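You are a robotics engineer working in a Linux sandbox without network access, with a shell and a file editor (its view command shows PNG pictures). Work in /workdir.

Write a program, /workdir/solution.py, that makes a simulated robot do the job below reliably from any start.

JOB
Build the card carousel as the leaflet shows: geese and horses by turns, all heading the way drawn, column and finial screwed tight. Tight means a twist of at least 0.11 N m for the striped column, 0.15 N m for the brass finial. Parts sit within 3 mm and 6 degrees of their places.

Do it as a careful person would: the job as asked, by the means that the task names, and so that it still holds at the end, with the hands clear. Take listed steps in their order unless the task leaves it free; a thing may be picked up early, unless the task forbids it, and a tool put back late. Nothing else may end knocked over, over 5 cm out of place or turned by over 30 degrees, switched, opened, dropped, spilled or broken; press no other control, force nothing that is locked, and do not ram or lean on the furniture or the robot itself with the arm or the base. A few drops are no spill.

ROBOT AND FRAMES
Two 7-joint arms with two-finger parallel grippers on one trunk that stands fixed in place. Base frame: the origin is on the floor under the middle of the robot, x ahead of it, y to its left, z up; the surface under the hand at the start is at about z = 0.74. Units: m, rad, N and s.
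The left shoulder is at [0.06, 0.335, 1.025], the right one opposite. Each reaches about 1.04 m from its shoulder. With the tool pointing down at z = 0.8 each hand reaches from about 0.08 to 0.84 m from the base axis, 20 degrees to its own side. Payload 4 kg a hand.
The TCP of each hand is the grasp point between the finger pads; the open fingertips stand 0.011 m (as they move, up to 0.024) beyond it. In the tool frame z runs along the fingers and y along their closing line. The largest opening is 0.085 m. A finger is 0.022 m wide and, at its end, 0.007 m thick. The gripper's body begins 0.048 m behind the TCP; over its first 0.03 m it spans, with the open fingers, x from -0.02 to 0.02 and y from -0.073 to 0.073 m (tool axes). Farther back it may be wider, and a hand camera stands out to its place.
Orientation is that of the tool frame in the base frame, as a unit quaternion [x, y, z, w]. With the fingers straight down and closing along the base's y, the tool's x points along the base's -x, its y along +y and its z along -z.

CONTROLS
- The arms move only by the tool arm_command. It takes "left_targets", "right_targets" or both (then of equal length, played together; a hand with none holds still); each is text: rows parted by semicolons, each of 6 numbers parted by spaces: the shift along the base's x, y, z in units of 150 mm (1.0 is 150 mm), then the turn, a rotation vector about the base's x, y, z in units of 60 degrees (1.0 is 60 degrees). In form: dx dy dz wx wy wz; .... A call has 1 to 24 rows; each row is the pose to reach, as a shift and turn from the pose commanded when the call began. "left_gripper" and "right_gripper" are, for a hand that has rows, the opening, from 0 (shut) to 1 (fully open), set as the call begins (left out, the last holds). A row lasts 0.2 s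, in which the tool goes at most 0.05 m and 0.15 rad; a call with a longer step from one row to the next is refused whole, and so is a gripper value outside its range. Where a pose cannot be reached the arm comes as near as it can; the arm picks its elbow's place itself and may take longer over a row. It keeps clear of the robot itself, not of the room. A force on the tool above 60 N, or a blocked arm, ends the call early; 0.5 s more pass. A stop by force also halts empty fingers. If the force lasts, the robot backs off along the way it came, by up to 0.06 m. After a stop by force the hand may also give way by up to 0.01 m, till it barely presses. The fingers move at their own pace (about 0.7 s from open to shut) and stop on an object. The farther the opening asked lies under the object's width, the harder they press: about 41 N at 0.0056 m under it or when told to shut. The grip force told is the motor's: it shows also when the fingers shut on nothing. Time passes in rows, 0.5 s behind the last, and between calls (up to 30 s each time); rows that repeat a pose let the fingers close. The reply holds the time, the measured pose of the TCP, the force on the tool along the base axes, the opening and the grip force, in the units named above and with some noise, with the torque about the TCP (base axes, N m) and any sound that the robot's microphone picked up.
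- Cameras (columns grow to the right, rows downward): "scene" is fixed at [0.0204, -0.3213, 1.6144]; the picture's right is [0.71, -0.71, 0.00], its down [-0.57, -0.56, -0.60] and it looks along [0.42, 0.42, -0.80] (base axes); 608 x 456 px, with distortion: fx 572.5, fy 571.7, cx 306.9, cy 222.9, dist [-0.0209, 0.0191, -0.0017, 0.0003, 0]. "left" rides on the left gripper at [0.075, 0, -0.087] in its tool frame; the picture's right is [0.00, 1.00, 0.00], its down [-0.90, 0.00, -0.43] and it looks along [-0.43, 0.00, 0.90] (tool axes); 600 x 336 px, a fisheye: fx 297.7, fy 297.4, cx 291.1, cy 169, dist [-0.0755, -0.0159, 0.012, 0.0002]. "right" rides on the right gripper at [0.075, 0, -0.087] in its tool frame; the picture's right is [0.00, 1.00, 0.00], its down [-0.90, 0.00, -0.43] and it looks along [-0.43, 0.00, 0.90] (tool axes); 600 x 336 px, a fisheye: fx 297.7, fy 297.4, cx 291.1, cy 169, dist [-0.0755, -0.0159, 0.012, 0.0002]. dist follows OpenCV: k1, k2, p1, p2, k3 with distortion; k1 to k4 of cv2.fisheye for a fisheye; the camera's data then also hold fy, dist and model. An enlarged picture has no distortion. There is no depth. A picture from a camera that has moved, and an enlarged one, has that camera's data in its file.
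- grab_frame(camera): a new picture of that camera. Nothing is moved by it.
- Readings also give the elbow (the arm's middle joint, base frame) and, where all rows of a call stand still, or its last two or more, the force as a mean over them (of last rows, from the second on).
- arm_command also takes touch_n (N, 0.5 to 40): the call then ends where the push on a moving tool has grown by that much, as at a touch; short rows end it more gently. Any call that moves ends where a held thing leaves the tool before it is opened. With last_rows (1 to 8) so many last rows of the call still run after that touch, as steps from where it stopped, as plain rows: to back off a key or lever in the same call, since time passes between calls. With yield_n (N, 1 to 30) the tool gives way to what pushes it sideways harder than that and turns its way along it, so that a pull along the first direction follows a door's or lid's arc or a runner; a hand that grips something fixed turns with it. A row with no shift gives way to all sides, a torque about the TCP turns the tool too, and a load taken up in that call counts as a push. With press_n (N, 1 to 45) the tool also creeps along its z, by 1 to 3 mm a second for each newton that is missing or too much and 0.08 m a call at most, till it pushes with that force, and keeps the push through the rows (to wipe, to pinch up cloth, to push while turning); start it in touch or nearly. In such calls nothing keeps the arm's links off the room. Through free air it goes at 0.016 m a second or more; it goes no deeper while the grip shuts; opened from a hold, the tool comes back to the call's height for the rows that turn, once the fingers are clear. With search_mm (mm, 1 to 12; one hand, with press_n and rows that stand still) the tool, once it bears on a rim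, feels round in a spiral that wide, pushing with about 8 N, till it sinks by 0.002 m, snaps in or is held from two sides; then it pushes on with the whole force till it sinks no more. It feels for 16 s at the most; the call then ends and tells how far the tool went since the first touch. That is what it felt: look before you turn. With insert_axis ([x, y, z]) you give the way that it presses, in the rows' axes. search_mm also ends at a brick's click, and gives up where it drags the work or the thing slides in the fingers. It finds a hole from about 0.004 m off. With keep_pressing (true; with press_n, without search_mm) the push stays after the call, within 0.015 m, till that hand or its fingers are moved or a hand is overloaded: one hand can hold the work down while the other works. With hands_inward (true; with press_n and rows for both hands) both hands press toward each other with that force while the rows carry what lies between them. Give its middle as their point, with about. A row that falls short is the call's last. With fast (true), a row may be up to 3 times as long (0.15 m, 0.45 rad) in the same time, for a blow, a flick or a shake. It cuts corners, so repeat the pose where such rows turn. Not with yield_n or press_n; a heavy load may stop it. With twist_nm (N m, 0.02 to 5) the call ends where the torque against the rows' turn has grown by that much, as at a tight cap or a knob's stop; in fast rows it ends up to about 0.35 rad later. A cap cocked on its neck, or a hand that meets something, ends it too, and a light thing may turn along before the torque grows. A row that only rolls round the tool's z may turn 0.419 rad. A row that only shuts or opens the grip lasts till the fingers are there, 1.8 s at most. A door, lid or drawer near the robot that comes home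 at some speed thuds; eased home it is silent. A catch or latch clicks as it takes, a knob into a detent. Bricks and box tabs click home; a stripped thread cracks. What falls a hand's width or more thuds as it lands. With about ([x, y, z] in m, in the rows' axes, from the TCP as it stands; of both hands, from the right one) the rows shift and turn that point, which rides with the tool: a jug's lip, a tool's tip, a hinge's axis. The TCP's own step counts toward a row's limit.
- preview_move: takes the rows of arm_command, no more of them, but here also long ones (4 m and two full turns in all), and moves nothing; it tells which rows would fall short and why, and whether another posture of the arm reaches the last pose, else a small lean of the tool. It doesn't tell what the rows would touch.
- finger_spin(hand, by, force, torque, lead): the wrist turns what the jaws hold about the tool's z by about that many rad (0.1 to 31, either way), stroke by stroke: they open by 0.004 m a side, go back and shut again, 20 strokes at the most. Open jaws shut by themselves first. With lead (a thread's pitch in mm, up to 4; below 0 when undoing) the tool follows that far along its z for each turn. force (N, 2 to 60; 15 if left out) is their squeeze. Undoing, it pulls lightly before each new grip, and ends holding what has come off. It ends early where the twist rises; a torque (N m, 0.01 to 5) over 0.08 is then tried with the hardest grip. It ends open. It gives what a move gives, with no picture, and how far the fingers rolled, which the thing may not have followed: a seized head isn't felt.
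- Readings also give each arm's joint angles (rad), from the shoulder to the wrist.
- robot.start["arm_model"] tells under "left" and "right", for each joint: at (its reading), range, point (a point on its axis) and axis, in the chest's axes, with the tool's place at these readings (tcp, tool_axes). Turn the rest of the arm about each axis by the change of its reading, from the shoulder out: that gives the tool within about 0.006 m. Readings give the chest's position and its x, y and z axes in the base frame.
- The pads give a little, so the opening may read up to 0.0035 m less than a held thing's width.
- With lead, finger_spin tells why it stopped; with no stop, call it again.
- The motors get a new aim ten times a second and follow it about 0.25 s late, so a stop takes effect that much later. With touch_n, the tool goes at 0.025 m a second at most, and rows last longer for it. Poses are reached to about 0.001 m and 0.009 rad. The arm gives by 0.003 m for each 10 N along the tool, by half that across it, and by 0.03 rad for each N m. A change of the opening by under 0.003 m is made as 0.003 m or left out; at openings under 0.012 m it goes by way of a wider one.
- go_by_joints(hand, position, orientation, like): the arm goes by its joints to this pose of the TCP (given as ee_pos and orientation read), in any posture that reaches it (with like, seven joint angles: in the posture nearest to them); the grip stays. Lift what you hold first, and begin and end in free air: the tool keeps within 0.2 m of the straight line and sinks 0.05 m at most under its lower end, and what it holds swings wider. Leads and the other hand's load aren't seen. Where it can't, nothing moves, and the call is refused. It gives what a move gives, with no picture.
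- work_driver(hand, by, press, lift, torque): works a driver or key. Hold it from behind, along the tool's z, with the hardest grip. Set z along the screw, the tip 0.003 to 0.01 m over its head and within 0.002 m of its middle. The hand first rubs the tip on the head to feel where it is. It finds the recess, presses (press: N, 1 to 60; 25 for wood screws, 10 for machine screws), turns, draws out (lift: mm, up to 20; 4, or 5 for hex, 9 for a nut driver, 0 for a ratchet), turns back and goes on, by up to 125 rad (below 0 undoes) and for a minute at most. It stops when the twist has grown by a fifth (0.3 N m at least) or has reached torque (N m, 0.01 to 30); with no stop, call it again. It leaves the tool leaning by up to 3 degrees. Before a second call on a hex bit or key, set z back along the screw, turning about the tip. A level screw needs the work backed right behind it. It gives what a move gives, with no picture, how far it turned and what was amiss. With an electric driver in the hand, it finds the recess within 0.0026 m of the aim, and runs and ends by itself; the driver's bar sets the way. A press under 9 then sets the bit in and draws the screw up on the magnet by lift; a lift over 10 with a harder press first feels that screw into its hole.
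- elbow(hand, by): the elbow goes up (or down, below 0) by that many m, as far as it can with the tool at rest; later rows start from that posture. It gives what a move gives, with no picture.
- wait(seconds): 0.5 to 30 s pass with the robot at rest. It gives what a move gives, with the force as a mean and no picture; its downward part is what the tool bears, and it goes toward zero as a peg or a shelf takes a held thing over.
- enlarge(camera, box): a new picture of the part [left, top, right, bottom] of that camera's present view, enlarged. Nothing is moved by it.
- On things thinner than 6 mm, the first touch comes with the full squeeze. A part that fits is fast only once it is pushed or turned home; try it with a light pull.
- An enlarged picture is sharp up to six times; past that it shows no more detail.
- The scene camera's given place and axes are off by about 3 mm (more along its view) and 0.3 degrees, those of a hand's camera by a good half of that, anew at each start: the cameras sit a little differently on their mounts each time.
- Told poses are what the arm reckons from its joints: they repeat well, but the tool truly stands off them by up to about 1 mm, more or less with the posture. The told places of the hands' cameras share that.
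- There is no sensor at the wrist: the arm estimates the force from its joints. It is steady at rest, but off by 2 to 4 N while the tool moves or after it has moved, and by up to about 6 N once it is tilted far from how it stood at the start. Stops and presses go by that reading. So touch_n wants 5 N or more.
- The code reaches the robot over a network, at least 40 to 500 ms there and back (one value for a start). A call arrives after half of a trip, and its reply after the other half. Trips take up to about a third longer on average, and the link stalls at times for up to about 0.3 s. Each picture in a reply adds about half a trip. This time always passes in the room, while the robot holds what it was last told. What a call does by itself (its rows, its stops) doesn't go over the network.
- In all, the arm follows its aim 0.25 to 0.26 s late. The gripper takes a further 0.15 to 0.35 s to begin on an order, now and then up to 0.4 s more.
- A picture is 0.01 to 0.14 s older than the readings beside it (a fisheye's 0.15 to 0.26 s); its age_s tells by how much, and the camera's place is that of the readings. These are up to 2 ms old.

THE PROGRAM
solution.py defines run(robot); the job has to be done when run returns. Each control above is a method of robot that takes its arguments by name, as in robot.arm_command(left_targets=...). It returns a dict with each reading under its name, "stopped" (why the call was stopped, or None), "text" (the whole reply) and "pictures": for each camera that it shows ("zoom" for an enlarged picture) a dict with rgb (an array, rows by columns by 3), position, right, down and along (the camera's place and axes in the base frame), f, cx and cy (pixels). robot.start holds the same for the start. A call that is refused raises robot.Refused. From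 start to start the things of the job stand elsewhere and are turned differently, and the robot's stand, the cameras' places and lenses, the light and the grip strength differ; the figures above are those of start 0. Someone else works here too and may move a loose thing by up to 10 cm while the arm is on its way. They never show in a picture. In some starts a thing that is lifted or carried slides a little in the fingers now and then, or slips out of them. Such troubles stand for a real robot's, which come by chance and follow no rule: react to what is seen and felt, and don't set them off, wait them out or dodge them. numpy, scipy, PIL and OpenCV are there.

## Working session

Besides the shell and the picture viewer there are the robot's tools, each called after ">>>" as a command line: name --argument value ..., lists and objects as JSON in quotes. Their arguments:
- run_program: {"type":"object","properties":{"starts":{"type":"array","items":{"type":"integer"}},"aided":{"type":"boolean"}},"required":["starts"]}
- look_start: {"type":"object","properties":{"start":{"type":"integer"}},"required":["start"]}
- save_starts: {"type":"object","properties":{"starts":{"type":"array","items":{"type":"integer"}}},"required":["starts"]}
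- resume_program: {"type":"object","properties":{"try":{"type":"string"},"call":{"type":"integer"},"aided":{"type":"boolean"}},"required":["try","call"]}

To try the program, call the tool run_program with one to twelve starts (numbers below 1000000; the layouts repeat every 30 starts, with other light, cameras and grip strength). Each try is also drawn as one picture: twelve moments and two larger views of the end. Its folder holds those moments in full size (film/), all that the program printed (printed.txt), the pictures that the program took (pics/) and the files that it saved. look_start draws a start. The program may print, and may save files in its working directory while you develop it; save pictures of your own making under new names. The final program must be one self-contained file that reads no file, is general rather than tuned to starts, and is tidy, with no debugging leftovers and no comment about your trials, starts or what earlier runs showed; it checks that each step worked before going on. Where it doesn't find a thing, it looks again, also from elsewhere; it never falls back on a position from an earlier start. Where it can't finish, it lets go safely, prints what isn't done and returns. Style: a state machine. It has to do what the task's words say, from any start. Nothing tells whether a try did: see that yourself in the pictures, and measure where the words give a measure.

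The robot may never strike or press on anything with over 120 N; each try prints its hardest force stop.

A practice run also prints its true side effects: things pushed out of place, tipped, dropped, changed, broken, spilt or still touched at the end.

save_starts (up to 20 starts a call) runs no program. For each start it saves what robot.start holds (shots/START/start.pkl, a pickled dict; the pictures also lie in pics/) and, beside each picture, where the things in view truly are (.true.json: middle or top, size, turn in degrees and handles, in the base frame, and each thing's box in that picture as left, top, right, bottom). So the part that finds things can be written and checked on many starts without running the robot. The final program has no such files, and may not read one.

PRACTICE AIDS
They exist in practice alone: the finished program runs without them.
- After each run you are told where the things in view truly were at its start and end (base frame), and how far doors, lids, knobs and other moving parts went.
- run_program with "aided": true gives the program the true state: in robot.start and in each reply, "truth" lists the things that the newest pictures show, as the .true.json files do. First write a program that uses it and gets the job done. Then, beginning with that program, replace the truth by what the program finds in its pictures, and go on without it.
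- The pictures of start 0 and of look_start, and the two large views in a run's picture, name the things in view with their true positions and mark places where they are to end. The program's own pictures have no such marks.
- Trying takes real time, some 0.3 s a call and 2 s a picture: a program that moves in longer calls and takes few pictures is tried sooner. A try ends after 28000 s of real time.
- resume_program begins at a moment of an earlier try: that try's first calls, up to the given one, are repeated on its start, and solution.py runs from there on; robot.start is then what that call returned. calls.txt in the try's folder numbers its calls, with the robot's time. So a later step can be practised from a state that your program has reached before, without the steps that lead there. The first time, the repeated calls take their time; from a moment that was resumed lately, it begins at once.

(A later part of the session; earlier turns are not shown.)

```bash
cd /workdir && cat src/15_survey.py src/20_shapes.py src/25_kinds.py
```

```text
# ---------------------------------------------------------------- the survey

WORK_AREA = ((0.13, 0.97), (-0.60, 0.56))
CELL = 2 * MM
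PLAIN_TINTS = [(0.07, -0.02), (0.16, -0.165), (-0.35, -0.05)]  # of paper, table and base


def above(value, limit, softness=0.05):
    return np.clip(0.5 + (value - limit) / (2 * softness), 0, 1)


def tints(rgb):
    """Lightness, and red and blue against green, all as logarithms."""
    logs = np.log(rgb + 5)
    return logs.mean(-1), logs[..., 0] - logs[..., 1], logs[..., 2] - logs[..., 1]


def colour_cast(views):
    """A camera's colour cast: the shift that lays the tints of paper, table and base on ones that it often sees."""
    rgb = np.concatenate([v.rgb[(unhidden(v) > 0) & (np.abs(v.rgb.max(2) - 165) < 85)] for v in views])
    bins = np.arange(-1.005, 1, 0.01)
    often = np.log1p(cv2.GaussianBlur(np.histogram2d(*tints(rgb)[1:], [bins, bins])[0], (0, 0), 1))
    casts = grid(0.01, 0.2 * EX, 0.2 * EY)[:, :2]
    return casts[sum(often[tuple(np.digitize(casts + tint, bins).T - 1)] for tint in PLAIN_TINTS).argmax()]


def unhidden(view):
    """1 where a whole picture shows the room, 0 at the open fingers and the dark border."""
    down, across = np.indices(view.rgb.shape[:2]) - view.middle[::-1, None, None]
    fingers = (down > 0.1 * view.f) & (np.abs(across) > 0.27 * view.f)
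    return (~fingers & (np.hypot(across, down) < 0.9 * view.f)).astype(np.float32)


def colour_layers(view, cast):
    """For each colour of the kit, how far each pixel shows it."""
    light, red, blue = tints(view.rgb)
    red, blue = red - cast[0], blue - cast[1]
    lit = above(view.rgb.max(2), 30, 10) * unhidden(view)
    green = above(-red, 0.12) * above(-blue, -0.1) * above(blue, -0.25) * lit
    mat_light = np.median(light[green > 0.5]) if (green > 0.5).any() else 0.0
    layers = {
        "green": green,
        "mint": green * above(light - mat_light - 2.5 * (red + 0.23), 0.38, 0.12),
        "blue": above(blue, 0.12) * above(blue - red, 0.2),
        "red": above(red, 0.42, 0.1) * above(blue, -0.02),
        "pink": above(red, 0.16) * above(blue, -0.08),
        "white": above(-np.abs(red), -0.14) * above(-np.abs(blue), -0.13),
        "wood": above(red, 0.02) * above(-blue, 0.1),
        "yellow": above(red, -0.02) * above(-blue, 0.2) * above(-blue - red, 0.02),
        "gold": above(red, -0.02) * above(-blue, 0.4, 0.12) * above(-blue - red, 0.15),
    }
    return {"any": unhidden(view), **{name: (layer * lit).astype(np.float32) for name, layer in layers.items()}}


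def any_of(layers, colours):
    return np.minimum(sum(layers[colour] for colour in colours.split()), 1)


class Patch:
    """Points of a part, of which at least a share show one of some colours (or, if not wanted, none of them)."""

    def __init__(self, colours, points, share=1.0, wanted=True):
        self.colours, self.points = colours, np.atleast_2d(points)
        self.share, self.wanted = share, wanted

    def merit(self, share):
        """From the share of its points that show the colours."""
        return 0.02 + 0.98 * np.minimum((share if self.wanted else 1 - share) / self.share, 1)


class Survey:
    """Whole pictures from several places, laid together over the work area at any height."""

    def __init__(self, views, casts):
        self.views = views
        self.layers = [colour_layers(view, cast) for view, cast in zip(views, casts)]
        self.coarse = [np.arange(low, high, 4 * CELL) for low, high in WORK_AREA]
        self.size = tuple(4 * len(axis) for axis in self.coarse)
        self.corner = np.array([low for low, _ in WORK_AREA]) - 1.5 * CELL
        self.maps = {}

    def level(self, colours, z):
        """A map over x and y of how far these colours are seen at a height."""
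        step = int(round((z - MAT_Z) / (4 * MM)))
        if (colours, step) not in self.maps:
            x, y = np.meshgrid(*self.coarse, indexing="ij")
            plane = np.stack([x, y, np.full_like(x, MAT_Z + step * 4 * MM)], -1)
            shown, seen = np.zeros((2,) + self.size, np.float32)
            for view, layers in zip(self.views, self.layers):
                at = cv2.resize(view.project(plane).astype(np.float32), self.size[::-1])
                shown += cv2.remap(any_of(layers, colours), at, None, cv2.INTER_LINEAR)
                seen += cv2.remap(layers["any"], at, None, cv2.INTER_LINEAR)
            self.maps[colours, step] = (255 * shown / np.maximum(seen, 1)).astype(np.uint8)
        return self.maps[colours, step]

    def match(self, patches, pose):
        """A map of how well the patches fit, for every shift of the pose in x and y."""
        total = np.ones(self.size, np.float32)
        for patch in patches:
            shown, seen = np.zeros((2,) + self.size, np.uint16)
            for point in pose.point(patch.points):
                offsets = np.round(point[:2] / CELL).astype(int)
                to = tuple(slice(max(-k, 0), n - max(k, 0)) for k, n in zip(offsets, self.size))
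                source = tuple(slice(max(k, 0), n - max(-k, 0)) for k, n in zip(offsets, self.size))
                shown[to] += self.level(patch.colours, point[2])[source]
                seen[to] += self.level("any", point[2])[source]
            total *= patch.merit(shown / np.maximum(seen, np.float32(0.6 * 255 * len(patch.points))))
        return total

    def search(self, patches, attitudes, allowed=None, count=1, apart=30 * MM):
        """The best places of a part as (merit, pose), best first.

        attitudes are poses over the origin; allowed tells of points whether the part may be there.
        """
        best, which = np.zeros(self.size, np.float32), np.zeros(self.size, int)
        for k, attitude in enumerate(attitudes):
            merit = cv2.GaussianBlur(self.match(patches, attitude), (0, 0), 0.7)
            which[merit > best] = k
            best = np.maximum(best, merit)
        places = np.dstack([*(np.indices(self.size) * CELL + self.corner[:, None, None]), np.zeros(self.size)])
        if allowed:
            best[~allowed(places)] = 0
        found = []
        for _ in range(count):
            cell = np.unravel_index(best.argmax(), self.size)
            found.append((best[cell], attitudes[which[cell]].shifted(places[cell])))
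            cv2.circle(best, (int(cell[1]), int(cell[0])), int(apart / CELL), 0, -1)
        return found




# ---------------------------------------------------------------- the parts' shapes
# A part's origin is the middle of its foot, and its z points up as it is mounted.

def base_shape(eye):
    return circle(BASE_HEIGHT - BASE_BEVEL, BASE_RADIUS, 120)


def shaft_shape(eye):
    """The tip of the spindle or of the column's rod, with the origin at its end."""
    return np.concatenate([circle(-SHAFT_BEVEL, SHAFT_RADIUS, 20), flanks(eye, SHAFT_RADIUS, -10 * MM, -2 * MM, 8)])


def washer_shape(eye):
    return np.concatenate([circle(WASHER_HEIGHT, WASHER_RADIUS, 40), circle(WASHER_HEIGHT, BORE_RADIUS, 16)])


def slot_shape(eye):
    """A slot in the deck, in the frame of the figure that stands in it."""
    corners = np.array([(1, 1), (-1, 1), (-1, -1), (1, -1), (1, 1)]) * [SLOT_LENGTH / 2, SLOT_WIDTH / 2]
    return polygon(np.column_stack([corners, np.full(5, TAB_LENGTH)]), 2 * MM)


# The figures' seats in the deck's frame: they head anticlockwise, as seen from above.
SEATS = [Pose(SLOT_CIRCLE * heading(a) + (DECK_HEIGHT - TAB_LENGTH) * EZ).spun(a + np.pi / 2) for a in degrees(0, 360, 60)]


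def disc_shape(eye):
    """The deck without its slots."""
    hub_top = DECK_HEIGHT + DECK_HUB_HEIGHT
    return np.concatenate([circle(DECK_HEIGHT, DECK_RADIUS, 70), circle(hub_top, DECK_HUB_RADIUS, 24)])


deck_shape = joined(disc_shape, *[moved(slot_shape, seat) for seat in SEATS])


def column_shape(eye):
    tip = COLUMN_HEIGHT + ROD_LENGTH - SHAFT_BEVEL
    hidden = np.clip(-COLUMN_RADIUS * steepness(eye, COLUMN_HEIGHT), 0, 40 * MM)
    return np.concatenate([rim(eye, 0, COLUMN_RADIUS, 12, -1), flanks(eye, COLUMN_RADIUS, 0, COLUMN_HEIGHT, 16),
                           rim(eye, COLUMN_HEIGHT, COLUMN_RADIUS, 12), rim(eye, tip, SHAFT_RADIUS, 6),
                           flanks(eye, SHAFT_RADIUS, COLUMN_HEIGHT + hidden + 2 * MM, tip - MM, 10)])


def canopy_shape(eye):
    return np.concatenate([circle(CANOPY_RIM, CANOPY_RADIUS, 70), circle(CANOPY_HEIGHT, CANOPY_HUB_RADIUS, 24),
                           circle(CANOPY_HEIGHT, BORE_RADIUS, 12)])


def socket_shape(eye):
    """The finial's top with the hole for the flag, with the origin in the hole's mouth."""
    return np.concatenate([circle(0, FINIAL_TOP_RADIUS, 20), circle(0, FINIAL_BORE, 16)])


def finial_shape(eye):
    top_seen = steepness(eye, FINIAL_HEIGHT) > 0.3
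    return np.concatenate([rim(eye, 0, FINIAL_RADIUS, 14, -1), flanks(eye, FINIAL_RADIUS, 0, FINIAL_WAIST, 6),
                           flanks(eye, FINIAL_RADIUS, FINIAL_WAIST, FINIAL_HEIGHT, 6, FINIAL_RADIUS - FINIAL_TOP_RADIUS),
                           rim(eye, FINIAL_HEIGHT, FINIAL_TOP_RADIUS, 10),
                           circle(FINIAL_HEIGHT, FINIAL_BORE, 12)[:12 * top_seen]])


def in_plane(*corners):
    """Points in the plane of a flat part, from millimetres along its x and z."""
    return np.array([(x, 0, z) for x, z in corners]) * MM


def card(corners, thickness=FIGURE_THICKNESS, spacing=2.5 * MM):
    """The shape of a flat piece; its edge runs anticlockwise through the corners, seen from -y."""
    edge = polygon(corners, spacing)

    def shape(eye):
        edge_seen = dot(np.cross(edge[:, 1], -EY), eye - edge[:, 0]) > 0
        return np.concatenate([placed(edge[edge_seen | (side * eye[1] > thickness / 2)], Pose(side * thickness / 2 * EY))
                               for side in (-1, 1)])
    return shape


LOWER_POLE = in_plane((11, 9.6), (11, 14.6), (3.5, 14.6), (3.5, 37))
lower_pole_shape = joined(card(LOWER_POLE, spacing=1.5 * MM), card(LOWER_POLE[::-1] * [-1, 1, 1], spacing=1.5 * MM))
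upper_pole_shape = card(in_plane((3.5, 59), (3.5, 101.6), (-3.5, 101.6), (-3.5, 59)))
GOOSE_BODY = in_plane((-23, 58.6), (-19, 49.6), (-18.7, 46.6), (-16, 41.6), (-10, 38.6), (-2.5, 37.2), (5, 38.6),
                      (11, 42.1), (13.2, 47.1), (12.3, 50.6), (15, 57.6), (14.7, 65.1), (17.2, 66.6), (23, 67.4),
                      (16.5, 71.1), (13, 73), (9.5, 71.6), (8.2, 67.6), (8.5, 58.6), (7, 54.9), (4, 56.4), (-3, 57.2),
                      (-10, 56.3), (-16, 52.9), (-23, 58.6))
HORSE_BODY = in_plane((-20.7, 42.4), (-16, 48.1), (-14, 44.6), (-20.3, 29.6), (-18.7, 27.6), (-13, 35.6), (-10.5, 42.9),
                      (-2, 41.3), (8, 43.1), (14, 40.1), (13.3, 31.9), (15.2, 30.3), (17, 31.6), (17.8, 41.1),
                      (12.5, 45.2), (13, 48.6), (12.7, 51.6), (15.2, 59.8), (20.7, 57.9), (23.3, 61.1), (21.5, 64.4),
                      (13.3, 69.3), (9.7, 74.1), (9.2, 67.1), (7.3, 64.6), (4.5, 56.3), (-2, 57.2), (-9, 56.3),
                      (-14.5, 53.6), (-17.5, 53.4), (-22.5, 44.4), (-20.7, 42.4))


def tab_shape(eye):
    """The foot of a figure, seen edge on."""
    side = np.sign(eye[0])
    tip = millimetres((5.5, -1.5, 2.5), (5.5, -0.6, 0), (5.5, 0.6, 0), (5.5, 1.5, 2.5)) * [side, 1, 1]
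    tip[[0, 3], 0] = 7 * MM * side
    sides = [line(millimetres(11 * side, y, 9.6), millimetres(11 * side, y, 14.6), 5) for y in (-1.6, 1.6)]
    return np.concatenate([polygon(tip, 0.4 * MM)] + sides)


def beyond_tab(eye):
    """Where the sides of a figure seen edge on would run on, past its tab."""
    x = 5.5 * np.sign(eye[0])
    return np.concatenate([line(millimetres(x, y, -1), millimetres(x, y, -5), 5) for y in (-1.5, 1.5)])


def flag_shape(eye):
    pennant = card(in_plane((2.5, 22.5), (25.5, 30.5), (2.5, 38.5)), 1.5 * MM, 2 * MM)
    return np.concatenate([flanks(eye, FLAG_RADIUS, 13 * MM, FLAG_LENGTH - 2 * MM, 14), pennant(eye),
                           facing_arc(eye, FLAG_LENGTH - MM, FLAG_RADIUS, 8, far=eye[2] > FLAG_LENGTH)])


def flag_foot_shape(eye):
    return np.concatenate([flanks(eye, FLAG_RADIUS, 2 * MM, 20 * MM, 10), facing_arc(eye, MM, FLAG_RADIUS, 12)])


def beyond_flag_foot(eye):
    return flanks(eye, FLAG_RADIUS, -6 * MM, -2 * MM, 5)


# ---------------------------------------------------------------- the kinds of parts

class Prism:
    """A solid along z: a rectangle with these half sides, widened all round by the radius."""

    def __init__(self, low, high, radius=0.0, half=(0, 0), x=0.0):
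        self.low, self.high, self.radius, self.half, self.x = low, high, radius, np.array(half), x

    def distance(self, points):
        """How far points lie outside it."""
        x, y, z = points.T
        x, y = np.maximum(np.abs(x - self.x) - self.half[0], 0), np.maximum(np.abs(y) - self.half[1], 0)
        beside = np.maximum(np.sqrt(x * x + y * y) - self.radius, 0)
        beyond = np.maximum(np.maximum(self.low - z, z - self.high), 0)
        return np.sqrt(beside * beside + beyond * beyond)

    def surface(self, spacing=12 * MM):
        corners = np.array([(1, 1, 0), (-1, 1, 0), (-1, -1, 0), (1, -1, 0), (1, 1, 0)]) * np.append(self.half, 0)
        rim = (ring(0, self.radius, max(8, int(6 * self.radius / spacing))) if self.radius
               else np.concatenate([corners[1:], polygon(corners, spacing)[:, 0]]))
        levels = np.linspace(self.low, self.high, int((self.high - self.low) / (1.5 * spacing)) + 2)
        return np.concatenate([rim + [self.x, 0, z] for z in levels])


def ring(z, radius, count):
    return circle(z, radius, count)[:, 0]


def rings(count, *levels):
    """Points on circles about z, each given in millimetres as its height and radius."""
    return np.concatenate([ring(z * MM, radius * MM, count) for z, radius in levels])


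def on_axis(*heights):
    return np.outer(heights, EZ) * MM


def fingertip_reach(opening):
    """How far the fingertips stand beyond the TCP; they swing out on a link as they shut."""
    return np.sqrt(57.5 ** 2 - (opening / MM / 2 - 5.5) ** 2) * MM - 33 * MM


@dataclass
class Grip:
    """A way to hold a part."""
    tool: Pose      # in the part's frame
    width: float
    opening: float  # of the fingers before they shut, and after they let go
    dislike: float = 0.0


def grips(width, lowest, inset, tilts, yaws=range(0, 360, 15), x=0.0):
    """Grips on a thing this wide with no finger lower than lowest.

    The tool's axis meets the upright through x at inset behind the fingertips. The first tilt is liked best.
    """
    choices, opening = [], width + (14 * MM if width < 10 * MM else 12 * MM)
    for tilt in np.array(tilts) * DEG:
        z = lowest + inset * np.cos(tilt) + FINGER_WIDTH / 2 * abs(np.sin(tilt))
        back = Pose((inset - fingertip_reach(width)) * EZ)
        choices += [Grip(Pose([x, 0, z], tool_axes(yaw * DEG, tilt)) @ back, width, opening,
                         0.7 * abs(tilt - tilts[0] * DEG)) for yaw in yaws]
    return choices


LAID = Pose(R=turn(90 * DEG * EY))  # a round part on its side, with its top towards x


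def lying_grips(radius, along, depth, spare=12 * MM, dislike=0.0):
    """Grips on a round part that lies on its side: upright ones, and such that can stand it up.

    The fingers reach below its axis by the depth, and come down with this much to spare between them.
    """
    return [Grip(LAID.inverse() @ grip.tool.turned(roll * EX, np.zeros(3)), grip.width, grip.width + spare,
                 dislike + 0.3 * grip.dislike + 1.5 * abs(roll))
            for yaw, tilts in ((0, (-45, -55, -35, -20, 0, 15, 30)), (180, (0, -30, -15, 20)))
            for grip in grips(2 * radius, -depth, 0.7 * depth, tilts, (yaw,), along)
            for roll in degrees(-30, 31, 10)]


@dataclass(eq=False)
class Kind:
    """What is known of a part before it is seen."""
    name: str
    shape: Callable
    patches: list                       # its colours
    solids: list                        # its bulk
    seat: float                         # the height of its foot in the carousel
    rests: tuple = (MAT_Z,)             # heights at which its foot may be found
    period: float = 0.0                 # the turn after which it looks alike; 0 if it is round
    width: float = 0.0                  # between the fingers
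    grips: list = field(default_factory=list)
    lying_grips: list = field(default_factory=list)
    socket: Callable = None             # the shape of what it is put on or in, with the origin at the mouth
    mouth: float = 0.0                  # the height of that mouth
    foot: Callable = None               # for a slim part, the shape of the end that goes in
    beyond_foot: Callable = None
    twist: float = 0.0                  # the least twist that counts as tight, in N m

    def __post_init__(self):
        self.surface = np.concatenate([solid.surface() for solid in self.solids])
        self.thread = THREAD_LENGTH if self.twist else 0.0
        self.height = self.surface[:, 2].max()
        self.middle = self.height / 2 * EZ
        self.size = np.linalg.norm(self.surface - self.middle, axis=1).max()
        self.radius = np.linalg.norm(self.surface[:, :2], axis=1).max()

    def standing(self, step):
        """The ways in which it may stand over the origin, by steps of turn."""
        return [Pose(z * EZ).spun(yaw) for z in self.rests for yaw in np.arange(0, self.period or step, step)]

    def lying(self, step, floors=((MAT_Z + TABLE_Z) / 2,)):
        """The ways in which it may lie with its middle over the origin."""
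        return [Pose((z + self.width / 2) * EZ).spun(yaw) @ LAID @ Pose(-self.middle)
                for z in floors for yaw in np.arange(0, 2 * np.pi, step) if self.lying_grips]

    def guesses(self, spotted):
        """How it may be placed where it was spotted, each with its leeway about its middle; the likeliest first."""
        middle, lies = spotted.point(self.middle), spotted.lean > 45 * DEG
        standing = [(Pose(at_height(middle, z)).spun(spotted.yaw), leeway(10, 10, 0, (0, 0, self.period / 2 / DEG)))
                    for z in sorted(self.rests, key=lambda z: abs(z - spotted.p[2]))]
        lying = [(pose.shifted(at_height(middle, 0)), leeway(6, 10, 10, (180, 0, 0))) for pose in self.lying(2 * np.pi)]
        return [(spotted, leeway(6, 10, 22, (12, 6, 0)))] + lying + standing if lies else standing + lying


def figure(name, body, colour, points):
    patches = [Patch(colour, points, 0.7), Patch("gold yellow", on_axis(24, 32, 68, 80, 94), 0.6),
               Patch("wood", millimetres((12, 6, 10), (-12, 6, 10), (12, -6, 10), (-12, -6, 10))),
               Patch("white pink", in_plane((-12, 68), (-14, 80), (14, 86)), wanted=False),
               Patch("white pink wood", rings(8, (30, 30)), 0.8, wanted=False)]
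    solids = [Prism(0, TAB_LENGTH + FIGURE_HEIGHT, half=millimetres(3.5, 1.5)),
              Prism(27 * MM, 74 * MM, half=millimetres(23, 1.5))]
    return Kind(name, joined(lower_pole_shape, upper_pole_shape, card(body)), patches, solids, DECK_TOP - TAB_LENGTH,
                rests=(HOLDER_TOP - TAB_LENGTH,), period=2 * np.pi, width=FIGURE_THICKNESS,
                grips=grips(FIGURE_THICKNESS, 76 * MM, 17 * MM, (30, 20, 25, 35), (0, 180)),
                socket=raised(slot_shape, -TAB_LENGTH), mouth=DECK_TOP, foot=tab_shape, beyond_foot=beyond_tab)


BASE = Kind(
    "base", base_shape,
    [Patch("mint", np.concatenate([rings(16, (20, 70)), rings(4, (20, 35))])),
     Patch("mint", rings(16, (20, 83)), wanted=False), Patch("gold yellow", on_axis(35, 45, 55), 0.6)],
    [Prism(0, BASE_HEIGHT, BASE_RADIUS), Prism(BASE_HEIGHT, BASE_HEIGHT + SPINDLE_LENGTH, SHAFT_RADIUS)], MAT_Z)

WASHER = Kind(
    "washer", washer_shape,
    [Patch("blue", rings(8, (4, 11))), Patch("blue", rings(8, (4, 22)), wanted=False)],
    [Prism(0, WASHER_HEIGHT, WASHER_RADIUS)], BASE_TOP, rests=(MAT_Z + 8 * MM, MAT_Z),
    width=2 * WASHER_RADIUS, grips=grips(2 * WASHER_RADIUS, 0.3 * MM, 0, (0,)), socket=shaft_shape, mouth=SPINDLE_TOP)

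DECK = Kind(
    "deck", deck_shape,
    [Patch("yellow", np.concatenate([rings(16, (10, 64)), rings(6, (10, 32))])),
     Patch("yellow", rings(16, (10, 78)), wanted=False)],
    [Prism(0, DECK_HEIGHT, DECK_RADIUS), Prism(DECK_HEIGHT, DECK_HEIGHT + DECK_HUB_HEIGHT, DECK_HUB_RADIUS)],
    BASE_TOP + WASHER_HEIGHT, period=60 * DEG, width=2 * DECK_HUB_RADIUS,
    grips=grips(2 * DECK_HUB_RADIUS, DECK_HEIGHT + 2 * MM, 6 * MM, (0, -10, -20)), socket=shaft_shape, mouth=SPINDLE_TOP)

COLUMN = Kind(
    "column", column_shape,
    [Patch("red pink white", rings(4, (5, 8), (26, 8), (51, 8), (76, 8))),
     Patch("red", rings(5, (11, 7), (41, 7), (71, 7)), 0.3), Patch("gold", on_axis(92, 99, 106, 113, 120, 127), 0.6),
     Patch("red pink", np.concatenate([rings(4, (21, 32), (61, 32)), on_axis(-14, 99, 107)]), wanted=False)],
    [Prism(0, COLUMN_HEIGHT, COLUMN_RADIUS), Prism(COLUMN_HEIGHT, COLUMN_HEIGHT + ROD_LENGTH, SHAFT_RADIUS)],
    COLUMN_TOP - COLUMN_HEIGHT, width=2 * COLUMN_RADIUS,
    grips=grips(2 * COLUMN_RADIUS, COLUMN_HEIGHT - 11 * MM, 0, (0,)),
    lying_grips=(lying_grips(COLUMN_RADIUS, 58 * MM, 13 * MM)
                 + lying_grips(COLUMN_RADIUS, 58 * MM, 9 * MM, dislike=0.3)
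                 + lying_grips(SHAFT_RADIUS, COLUMN_HEIGHT + 27 * MM, 11 * MM, dislike=0.8)
                 + lying_grips(COLUMN_RADIUS, 50 * MM, 5 * MM, 6 * MM, dislike=1.0)
                 + lying_grips(COLUMN_RADIUS, 25 * MM, 5 * MM, 6 * MM, dislike=1.2)),
    socket=shaft_shape, mouth=SPINDLE_TOP, twist=0.11)

GOOSE = figure("goose", GOOSE_BODY, "white", in_plane((-15, 46), (-8, 41), (5, 43), (8, 50), (11.5, 62), (12, 70)))
HORSE = figure("horse", HORSE_BODY, "pink", in_plane((-10, 50), (-2, 46), (7, 49), (11, 60), (17, 63), (-15, 36)))

CANOPY = Kind(
    "canopy", canopy_shape,
    [Patch("red pink white", np.concatenate([rings(16, (9, 72)), rings(7, (23, 40))])),
     Patch("red", rings(19, (14, 60)), 0.4), Patch("red", rings(19, (6, 86)), wanted=False),
     Patch("yellow", rings(4, (48, 8)), 0.6)],
    [Prism(0, 12 * MM, CANOPY_RADIUS), Prism(12 * MM, 22 * MM, 62 * MM), Prism(22 * MM, 32 * MM, 40 * MM),
     Prism(32 * MM, CANOPY_HEIGHT, CANOPY_HUB_RADIUS)],
    CANOPY_TOP - CANOPY_HEIGHT, width=2 * CANOPY_HUB_RADIUS,
    grips=grips(2 * CANOPY_HUB_RADIUS, CANOPY_HEIGHT - CANOPY_HUB_HEIGHT + 1 * MM, 6 * MM, (0, -10, -20)),
    socket=raised(shaft_shape, CANOPY_SKIRT), mouth=ROD_TOP - CANOPY_SKIRT)

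FINIAL = Kind(
    "finial", finial_shape,
    [Patch("gold yellow", np.concatenate([rings(6, (7, 7)), rings(3, (21, 4))])), Patch("gold", rings(6, (9, 6)), 0.5),
     Patch("yellow wood", rings(10, (7, 21)), wanted=False)],
    [Prism(0, FINIAL_WAIST, FINIAL_RADIUS), Prism(FINIAL_WAIST, FINIAL_HEIGHT, FINIAL_TOP_RADIUS)],
    CANOPY_TOP, width=2 * FINIAL_RADIUS, grips=grips(2 * FINIAL_RADIUS, 2 * MM, 0, (0,)),
    lying_grips=lying_grips(FINIAL_RADIUS, 13 * MM, 9 * MM), socket=shaft_shape, mouth=ROD_TOP, twist=0.15)

FLAG = Kind(
    "flag", flag_shape,
    [Patch("blue", in_plane((6, 28), (6, 33), (12, 30.5)), 0.5), Patch("wood", on_axis(18, 26, 34, 42, 50), 0.6),
     Patch("wood", rings(6, (11, 8))), Patch("wood blue", rings(8, (11, 26)), 0.8, wanted=False)],
    [Prism(0, FLAG_LENGTH, FLAG_RADIUS), Prism(22 * MM, 39 * MM, half=millimetres(12, 1), x=14 * MM)],
    FINIAL_TOP - FLAG_DEPTH, period=2 * np.pi, width=2 * FLAG_RADIUS,
    grips=grips(2 * FLAG_RADIUS, 36 * MM, 12 * MM, (20, 10, 30), (0, 180)),
    socket=socket_shape, mouth=FINIAL_TOP, foot=flag_foot_shape, beyond_foot=beyond_flag_foot)

FIGURES = (GOOSE, HORSE)
STEPS = [WASHER, DECK, COLUMN] + 3 * [GOOSE] + 3 * [HORSE] + [CANOPY, FINIAL, FLAG]
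```

```bash
cd /workdir && cat src/30_hand.py src/35_room.py
```

```text
# ---------------------------------------------------------------- the hands

def finger_surfaces(opening):
    """Points on each of the two fingers, in the tool's axes."""
    heights = np.arange(0, 50, 7) * MM
    thickness = np.interp(heights, millimetres(0, 15, 22, 45), millimetres(7, 8, 15, 28))
    half_width = np.interp(heights, millimetres(25, 60), millimetres(11, 20))
    finger = np.array([(x * half, opening / 2 + y, fingertip_reach(opening) - height)
                       for height, thick, half in zip(heights, thickness, half_width)
                       for x in np.linspace(-1, 1, 5) for y in (0, thick)])
    return finger, finger * [1, -1, 1]


def hand_solids(opening):
    """A gripper behind its fingers, its camera and its wrist, in the tool's axes."""
    links = [Prism(z, z, half=(15 * MM, shut + (73 * MM - shut) * opening / FULL_OPENING))
             for z, shut in millimetres((-37, 40), (-48, 50), (-62, 62), (-78, 62))]
    return links + [Prism(-78 * MM, -37 * MM, half=millimetres(20, 38)), Prism(-200 * MM, -78 * MM, 45 * MM),
                    Prism(-130 * MM, -78 * MM, half=millimetres(28, 25), x=72 * MM), Prism(-360 * MM, -200 * MM, 60 * MM)]


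@lru_cache(maxsize=64)
def hand_surface(opening):
    return np.concatenate([*finger_surfaces(opening),
                           *(solid.surface(np.clip(-solid.high / 8, 8 * MM, 25 * MM)) for solid in hand_solids(opening))])


def lean_and_spin(pose):
    """A tool's axes as its yaw with the fingers down, and the level rotation vector that then leans it."""
    leaning = turn_onto(-EZ, pose.R[:, 2])
    return turn_vector(leaning), bearing(leaning.T @ pose.R[:, 1]) - np.pi / 2


def way_out(tool):
    """The steepest direction in which open fingers leave a thing without brushing it, scaled to a rise of 1."""
    closing = tool.R[:, 1]
    return (EZ - closing[2] * closing) / (1 - closing[2] ** 2)


def thinned(way, step, angle):
    """Of stacked poses close together, those after the first that lie about a step or an angle apart."""
    strides = np.maximum(np.linalg.norm(np.diff(way.p, axis=0), axis=1) / step, turn_between(way[1:], way[:-1]) / angle)
    covered = np.cumsum(strides)
    marks = np.linspace(0, covered[-1], int(covered[-1]) + 2)[1:-1]
    return [way[k + 1] for k in np.searchsorted(covered, marks)] + [way[-1]]


class Link:
    """The robot and its newest readings."""

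    def __init__(self, robot):
        self.robot = robot
        self.readings = robot.start

    def call(self, control, **arguments):
        try:
            reply = getattr(self.robot, control)(**arguments)
        except self.robot.Refused as refusal:
            raise Trouble(f"{control} was refused: {refusal}") from None
        if "t" in reply:
            self.readings = reply
        return reply


class Hand:
    """One arm, its gripper and its camera."""

    def __init__(self, link, side):
        self.link, self.side = link, side
        self.sense = 1 if side == "left" else -1
        self.lens = link.robot.start["pictures"][side]
        self.mount_error = np.zeros(6)
        self.cast = np.zeros(2)
        self.astray = False  # whether it has fallen short of its commanded pose
        self.rest = Pose([0.38, 0.56 * self.sense, 1.05], tool_axes(170 * DEG * self.sense))

    def reading(self, name):
        return np.array(self.link.readings[f"{self.side}_{name}"])

    @property
    def pose(self):
        return Pose(self.reading("ee_pos"), Rotation.from_quat(self.reading("orientation")).as_matrix())

    @property
    def width(self):
        return float(self.reading("width"))

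    def posture(self, pose):
        """With the elbow up: the arm's stretch, and the wrist's swivel, bend and roll at this pose."""
        z = pose.R[..., 2]
        span = pose.p - WRIST_TO_TCP * z - SHOULDER[self.side]
        stretch, side = np.linalg.norm(span, axis=-1), unit(np.cross(EZ, span))
        cosine = np.clip((UPPER_ARM ** 2 + stretch ** 2 - FOREARM ** 2) / (2 * UPPER_ARM * stretch), -1, 1)[..., None]
        forearm = unit(span - UPPER_ARM * (cosine * unit(span) + np.sqrt(1 - cosine ** 2) * np.cross(unit(span), side)))
        hinge = unit(np.cross(forearm, z))
        return (stretch, angle_about(forearm, side, hinge), np.arccos(dot(forearm, z)),
                angle_about(z, hinge, -pose.R[..., 1]))

    def strain(self, pose):
        """How awkward a pose is for the arm; up to 1 it is likely to be reached."""
        stretch, swivel, bend, roll = self.posture(pose)
        return np.max(np.abs([(stretch - 0.5) / 0.22, swivel / 2.0, (bend - 1.1) / 0.85, roll / 3.3]), axis=0)

    def effort(self, pose, limit=1.0):
        """The cost of a pose in a plan; it grows with the strain, and as the wrist nears the trunk."""
        strain, wrist = self.strain(pose), pose.p - WRIST_TO_TCP * pose.R[..., 2]
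        off_trunk = np.hypot(np.maximum(wrist[..., 0], 0), np.maximum(self.sense * wrist[..., 1] + 0.05, 0))
        return np.where(strain > limit, np.inf, strain ** 4 + 15 * np.maximum(0.3 - off_trunk, 0))

    def way(self, start, goal, bow=np.zeros(3), straighten=0.0):
        """Stacked poses from the start to the goal, turning the way round that the wrist allows.

        Midway they lie off the straight line by the bow, and lose that share of their lean.
        """
        share = np.linspace(0, 1, 400)[:, None]
        bulge = np.sin(np.pi * share)
        (lean, spin), (last_lean, last_spin) = lean_and_spin(start), lean_and_spin(goal)
        leans = turns((lean + share * (last_lean - lean)) * (1 - straighten * bulge))
        for swing in sorted(wrap(last_spin - spin) + 2 * np.pi * np.array([-1, 0, 1]), key=abs)[:2]:
            way = Pose(start.p + share * (goal.p - start.p) + bulge * bow,
                       leans @ turns((spin + share * swing) * EZ) @ tool_axes(0))
            rolls = np.unwrap(np.append(self.sense * self.reading("joint angles")[6], self.posture(way)[3]))
            if abs(swing) < 5 * DEG or abs(rolls[-1]) < np.pi + (0.3 if abs(swing) < 20 * DEG else 0):
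                break
        return way

    def rows(self, poses):
        """The shifts and turns that lead from the present pose to each of these."""
        here = self.pose
        return [np.append(pose.p - here.p, turn_vector(pose.R @ here.R.T)) for pose in poses]

    def targets(self, rows):
        units = np.repeat([0.15, 60 * DEG], 3)
        return {f"{self.side}_targets": ";".join(" ".join(f"{v:.6f}" for v in row / units) for row in rows)}

    def can_follow(self, way, *onward):
        """Asks the robot whether the arm gets to this way, along it, and from there to the onward poses."""
        poses = [way[0]] + thinned(way, 0.06, 0.25)
        kept = np.unique(np.linspace(0, len(poses) - 1, 24 - len(onward)).round().astype(int))
        reply = self.link.call("preview_move", **self.targets(self.rows([poses[k] for k in kept] + list(onward))))
        return "fall short" not in reply["text"]

    def send(self, rows, **options):
        """Rows of shifts and turns from the pose last commanded; returns why they were stopped, if they were."""
        reply = self.link.call("arm_command", **self.targets(rows), **options)
        self.astray = self.astray or "out of reach" in reply["text"]
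        return reply["stopped"]

    def follow(self, way, step=0.04):
        poses = thinned(way, step, 0.12) + [way[-1]]
        for k in range(0, len(poses), 24):
            stopped = self.send(self.rows(poses[k:k + 24]))
            if stopped or self.astray:
                raise Trouble(f"the {self.side} arm did not get through: {stopped or 'out of reach'}")

    def move(self, goal):
        self.follow(self.way(self.pose, goal))

    def settle(self):
        """Brings the commanded pose back to where the arm is, after it fell short."""
        if self.astray:
            self.astray = False
            self.link.call("go_by_joints", hand=self.side, position=self.reading("ee_pos").tolist(),
                           orientation=self.reading("orientation").tolist(), like=self.reading("joint angles").tolist())

    def shift(self, by, step=0.02, **options):
        """A straight move from the pose last commanded; returns why it was stopped, if it was."""
        count = int(np.linalg.norm(by) / step) + 1
        for rows in np.array_split(np.tile(np.append(by / count, np.zeros(3)), (count, 1)), -(-count // 24)):
            stopped = self.send(np.cumsum(rows, axis=0), **options)
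            if stopped:
                return stopped
        return None

    def roll(self, angle, step, **options):
        """Turns the tool about the upright; returns why it was stopped, if it was."""
        angles = np.linspace(0, angle, int(abs(angle) / step) + 2)
        return self.send([np.append(np.zeros(5), a) for a in (*angles, angle)], **options)

    def grip(self, opening):
        self.send([np.zeros(6)], **{f"{self.side}_gripper": float(np.clip(opening / FULL_OPENING, 0, 1))})

    def holds(self, grip):
        return max(grip.width - 4 * MM, 1.5 * MM) < self.width < grip.width + 3 * MM

    def glance(self):
        """A whole picture."""
        return View(self.link.call("grab_frame", camera=self.side)["pictures"][self.side], self.mount_error)

    def look(self, point, radius):
        """An enlarged picture of what lies within the radius about the point, without the fingers."""
        local = (self.pose @ CAMERA).inverse().point(point)
        middle = self.lens["f"] * through_fisheye(local, self.lens["dist"]) + [self.lens["cx"], self.lens["cy"]]
        size = np.array(self.lens["rgb"].shape[1::-1])
        widest = (0.9 * self.lens["f"] - abs(middle[0] - self.lens["cx"])) / np.sqrt(2)
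        half = max(min(self.lens["f"] * np.arctan(radius / np.linalg.norm(local)), size.min() / 2, widest), 45)
        middle = np.clip(middle, half, size - half)
        box = [int(round(v)) for v in (*(middle - half), *(middle + half))]
        view = View(self.link.call("enlarge", camera=self.side, box=box)["pictures"]["zoom"], self.mount_error)
        for finger in finger_surfaces(self.width):
            view.blind(view.tool.point(finger))
        return view

    def calibrate(self, views, shape, poses, height):
        """Finds how the camera truly sits on its mount, from views of a round part that stands at this height.

        poses are that part's poses as fitted in each view; returns its true pose.
        """
        edges = [Edges(v, seen_outline(shape, p, v), 3) for v, p in zip(views, poses)]
        start = Pose(at_height(np.mean([p.p for p in poses], 0), height))
        spread = np.array([2 * MM] * 3 + [0.12 * DEG] * 3 + [10 * MM, 10 * MM, 0.1 * MM, 0.03 * DEG, 0.03 * DEG, 0])

        def misfits(values):
            pose = start.nudged(values[6:] * spread[6:])
            for view in views:
                view.set_mount(values[:6] * spread[:6])
            return np.concatenate([e.misfit(v, seen_outline(shape, pose, v)) for v, e in zip(views, edges)])

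        values = least_squares(lambda x: np.append(np.arctan(misfits(x) / 3), x), np.zeros(12)).x
        if np.percentile(np.abs(misfits(values)), 85) > 2.5:
            raise Trouble(f"the {self.side} camera's views of the base do not agree")
        self.mount_error = values[:6] * spread[:6]
        return start.nudged(values[6:] * spread[6:])


# ---------------------------------------------------------------- the room

def on_sheet(*places):
    """Points of the leaflet, from millimetres to the right of its middle and up from its foot."""
    return np.array([(up * np.sin(LEAFLET_LEAN), -right, up * np.cos(LEAFLET_LEAN)) for right, up in places]) * MM


def sectors(first):
    """Points in every other sector of the striped disc that the leaflet shows."""
    return on_sheet(*[(127 + 24 * np.cos(a), 50 + 24 * np.sin(a)) for a in degrees(first, 360, 60)])


def mat_border(margin):
    """Points along the mat's long sides and along its ends, outside it by the margin."""
    x, y = MAT_HALF + margin
    return (np.concatenate([line((s * x, -y, 0), (s * x, y, 0), 10)[:, 0] for s in (-1, 1)]),
            np.concatenate([line((-x, s * y, 0), (x, s * y, 0), 6)[:, 0] for s in (-1, 1)]))


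MAT_PATCHES = ([Patch("green", points, 0.9) for points in mat_border(-6 * MM)]
               + [Patch("green", points, wanted=False) for points in mat_border(6 * MM)])
LEAFLET_PATCHES = [Patch("red", sectors(15), 0.8), Patch("white wood", sectors(45), 0.8),
                   Patch("red pink", on_sheet((-24, 59), (51, 152)), 0.6),
                   Patch("yellow green", on_sheet((-24, 30), (-151, 115), (-50, 115), (51, 115)), 0.7),
                   Patch("white wood", on_sheet(*[(right, up) for right in (-195, -108, 30, 190) for up in (16, 90)]))]
LEAFLET = Prism(0, LEAFLET_LENGTH, half=(30 * MM, LEAFLET_HALF_WIDTH), x=30 * MM)
SHEET = Pose(R=turn(LEAFLET_LEAN * EY))
HOLDER = Prism(0, 13 * MM, 11 * MM)
BESIDE_THE_MAT = [(Pose(side * (MAT_HALF[1] + 0.37) * EY), Prism(0, 0.12, half=(0.4, 0.3))) for side in (-1, 1)]
FAR = 50 * MM
SPARE_LEADS = 3


@dataclass(eq=False)
class Part:
    kind: Kind
    pose: Pose = None      # None while it has not been seen
    mounted: bool = False  # put into its seat
    tight: bool = False
    checked: bool = False  # seen to sit in its seat

    @property
    def middle(self):
        return self.pose.point(self.kind.middle)

    @property
    def top(self):
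        return self.pose.point(self.kind.surface)[:, 2].max()

    @property
    def lying(self):
        return self.pose.lean > 45 * DEG


@dataclass
class Load:
    """A part in a hand."""
    hand: Hand
    part: Part
    grip: Grip
    source: Pose  # where it was taken from

    def pose(self, tool=None):
        """Where the part is, or would be with the tool at this pose."""
        return (tool or self.hand.pose) @ self.grip.tool.inverse()

    def place_at(self, pose, tool=None):
        """Notes that the part is at this pose."""
        self.grip = replace(self.grip, tool=pose.inverse() @ (tool or self.hand.pose))


class Room:
    """Where everything is thought to be."""

    def __init__(self):
        self.parts = [Part(BASE, mounted=True, checked=True)] + [Part(kind) for kind in STEPS]
        self.mat = self.leaflet = None
        self.carousel = Pose()  # on its axis at z = 0, turned as the deck is
        self.holders = []
        self.load = None
        self.leads = []  # further poses at which the survey may have seen the next part

    def mounted(self, *kinds):
        return [part for part in self.parts if part.mounted and (part.kind in kinds or not kinds)]

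    def loose(self, kind):
        return [part for part in self.parts if part.kind is kind and not part.mounted]

    def to_do(self):
        """The kinds of the parts that are not yet in their places, in the leaflet's order."""
        return [part.kind for part in self.parts if not part.checked]

    def load_of(self, hand):
        return self.load if self.load and self.load.hand is hand else None

    def add_to_carousel(self, part, pose):
        part.pose, part.mounted = pose, True
        if part.kind is DECK:
            self.carousel = Pose(self.carousel.p, pose.R)

    def move_carousel(self, pose):
        for part in self.mounted():
            part.pose = pose @ self.carousel.inverse() @ (part.pose or Pose(part.kind.seat * EZ))
        self.carousel = pose

    def on_mat(self, points, margin=0.0):
        return (np.abs(self.mat.inverse().point(points)[..., :2]) < MAT_HALF + margin).all(-1)

    def over_floor(self, points):
        """The least height of the points above mat and table."""
        return (points[..., 2] - np.where(self.on_mat(points, 4 * MM), MAT_Z, TABLE_Z)).min()

    def gap(self, points, without=()):
        """The least distance of the points from everything that stands on the table, up to FAR."""
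        if self.mat is None:
            return FAR
        points = points[points[:, 2] < TABLE_Z + LEAFLET_LENGTH + FAR]
        low, high = points.min(0, initial=np.inf) - FAR, points.max(0, initial=-np.inf) + FAR
        solids = [(self.leaflet @ SHEET, LEAFLET)] + [(self.mat @ pose, solid) for pose, solid in BESIDE_THE_MAT]
        solids += [(holder, HOLDER) for holder in self.holders if HOLDER_TOP > low[2]]
        for part in self.parts:
            if part.pose and part not in without and not (self.load and self.load.part is part):
                if (np.maximum(low - part.middle, part.middle - high) < part.kind.size).all():
                    solids += [(part.pose, solid) for solid in part.kind.solids]
        return min(solid.distance((points - pose.p) @ pose.R).min(initial=FAR) for pose, solid in solids)

    def read(self, survey, next_part):
        """Takes from a survey where the mat, the leaflet, the carousel and the loose parts are."""
        if self.mat is None:
            self.read_furniture(survey)
        self.read_carousel(survey)
        for kind in dict.fromkeys(STEPS):
            parts = [part for part in self.loose(kind) if not (self.load and self.load.part is part)]
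            if parts:
                found = survey.search(kind.patches, kind.standing(10 * DEG) + kind.lying(8 * DEG),
                                      lambda points: self.may_lie(kind, points), len(parts) + SPARE_LEADS)
                leads = [pose for merit, pose in found if merit > 0.01]
                for part in sorted(parts, key=lambda part: part is next_part):
                    part.pose = leads.pop(0) if leads else None
                if kind is self.to_do()[0]:
                    self.leads = leads
        if not self.holders:
            self.holders = [Pose(at_height(part.pose.p, MAT_Z)) for part in self.parts
                            if part.pose and part.kind in (WASHER, GOOSE, HORSE, FLAG)]

    def read_furniture(self, survey):
        (mat_merit, mat), = survey.search(MAT_PATCHES, [Pose(MAT_Z * EZ).spun(a) for a in degrees(-12, 13, 1)])
        (merit, leaflet), = survey.search(LEAFLET_PATCHES, [Pose(TABLE_Z * EZ).spun(a) for a in degrees(-20, 21, 1)])
        if min(mat_merit, merit) < 0.05:
            raise Trouble("the mat or the leaflet is not in sight")
        self.mat, self.leaflet = mat, leaflet

    def read_carousel(self, survey):
        widest = self.widest()
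        (merit, axis), = survey.search(widest.patches, [Pose(widest.seat * EZ)], lambda p: self.on_mat(p, -20 * MM))
        if merit < 0.05:
            raise Trouble("the carousel is not in sight")
        pose = Pose(at_height(axis.p, 0), self.carousel.R)
        if widest is DECK and self.riders():
            patches = [Patch(patch.colours, (self.carousel.inverse() @ part.pose).point(patch.points), patch.share)
                       for part in self.mounted(*FIGURES) for patch in part.kind.patches[:2]]
            (_, spun), = survey.search(patches, [Pose(R=pose.R).spun(a) for a in degrees(0, 360, 6)],
                                       lambda p: np.linalg.norm(p - pose.p, axis=-1) < 5 * MM)
            pose = Pose(pose.p, spun.R)
        self.move_carousel(pose)

    def may_lie(self, kind, points):
        """Whether a loose part can be at these points: near the mat, before the leaflet and off the carousel."""
        on_plan = self.leaflet.inverse().point(points)
        return (self.on_mat(points, np.array([0.2, 0.06]))
                & ((on_plan[..., 0] < 0) | (np.abs(on_plan[..., 1]) > LEAFLET_HALF_WIDTH))
                & (np.linalg.norm(points[..., :2] - self.carousel.p[:2], axis=-1) > BASE_RADIUS))

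    def widest(self):
        """The kind of the uppermost disc of the carousel."""
        return self.mounted(BASE, DECK, CANOPY)[-1].kind

    def carousel_shape(self):
        """The outlines of what is seen of the carousel from above, in the frame of its uppermost disc."""
        widest, last = self.widest(), [part.kind for part in self.mounted() if part.kind not in FIGURES][-1]
        shapes = [raised(disc_shape if kind is DECK else kind.shape, kind.seat - widest.seat) for kind in {widest, last}]
        if widest is DECK:
            shapes += [moved(lower_pole_shape if k in self.riders() else slot_shape, seat) for k, seat in enumerate(SEATS)]
        return joined(*shapes)

    def riders(self):
        """The kinds of the mounted figures, by the numbers of their seats."""
        return {round(bearing(self.carousel.inverse().point(part.pose.p)) / DECK.period) % len(SEATS): part.kind
                for part in self.mounted(*FIGURES)}

    def seats(self, kind):
        """The places in the carousel for the next part of this kind, each with a cost."""
        if kind not in FIGURES:
            on_axis_at = Pose(at_height(self.carousel.p, kind.seat))
            return [(0.5 * abs(a) if kind is FLAG else 0.0, on_axis_at.spun(self.mat.yaw - np.pi / 2 + a))
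                    for a in degrees(-180, 180, 15)]
        taken = self.riders()
        return [(0.0, self.carousel.shifted(DECK.seat * EZ) @ seat) for k, seat in enumerate(SEATS)
                if k not in taken and all((other is kind) == ((k - j) % 2 == 0) for j, other in taken.items())]

    def free_spots(self, part, room):
        """Points on the mat with this much room round them, the nearest to the carousel first."""
        around = np.concatenate([on_axis(5), ring(5 * MM, room - 20 * MM, 16)])
        spots = [p for p in self.mat.point(grid(30 * MM, 0.12 * EX, 0.33 * EY)) if self.gap(p + around, [part]) > 20 * MM]
        return sorted(spots, key=lambda p: level_distance(p, self.carousel.p))
```

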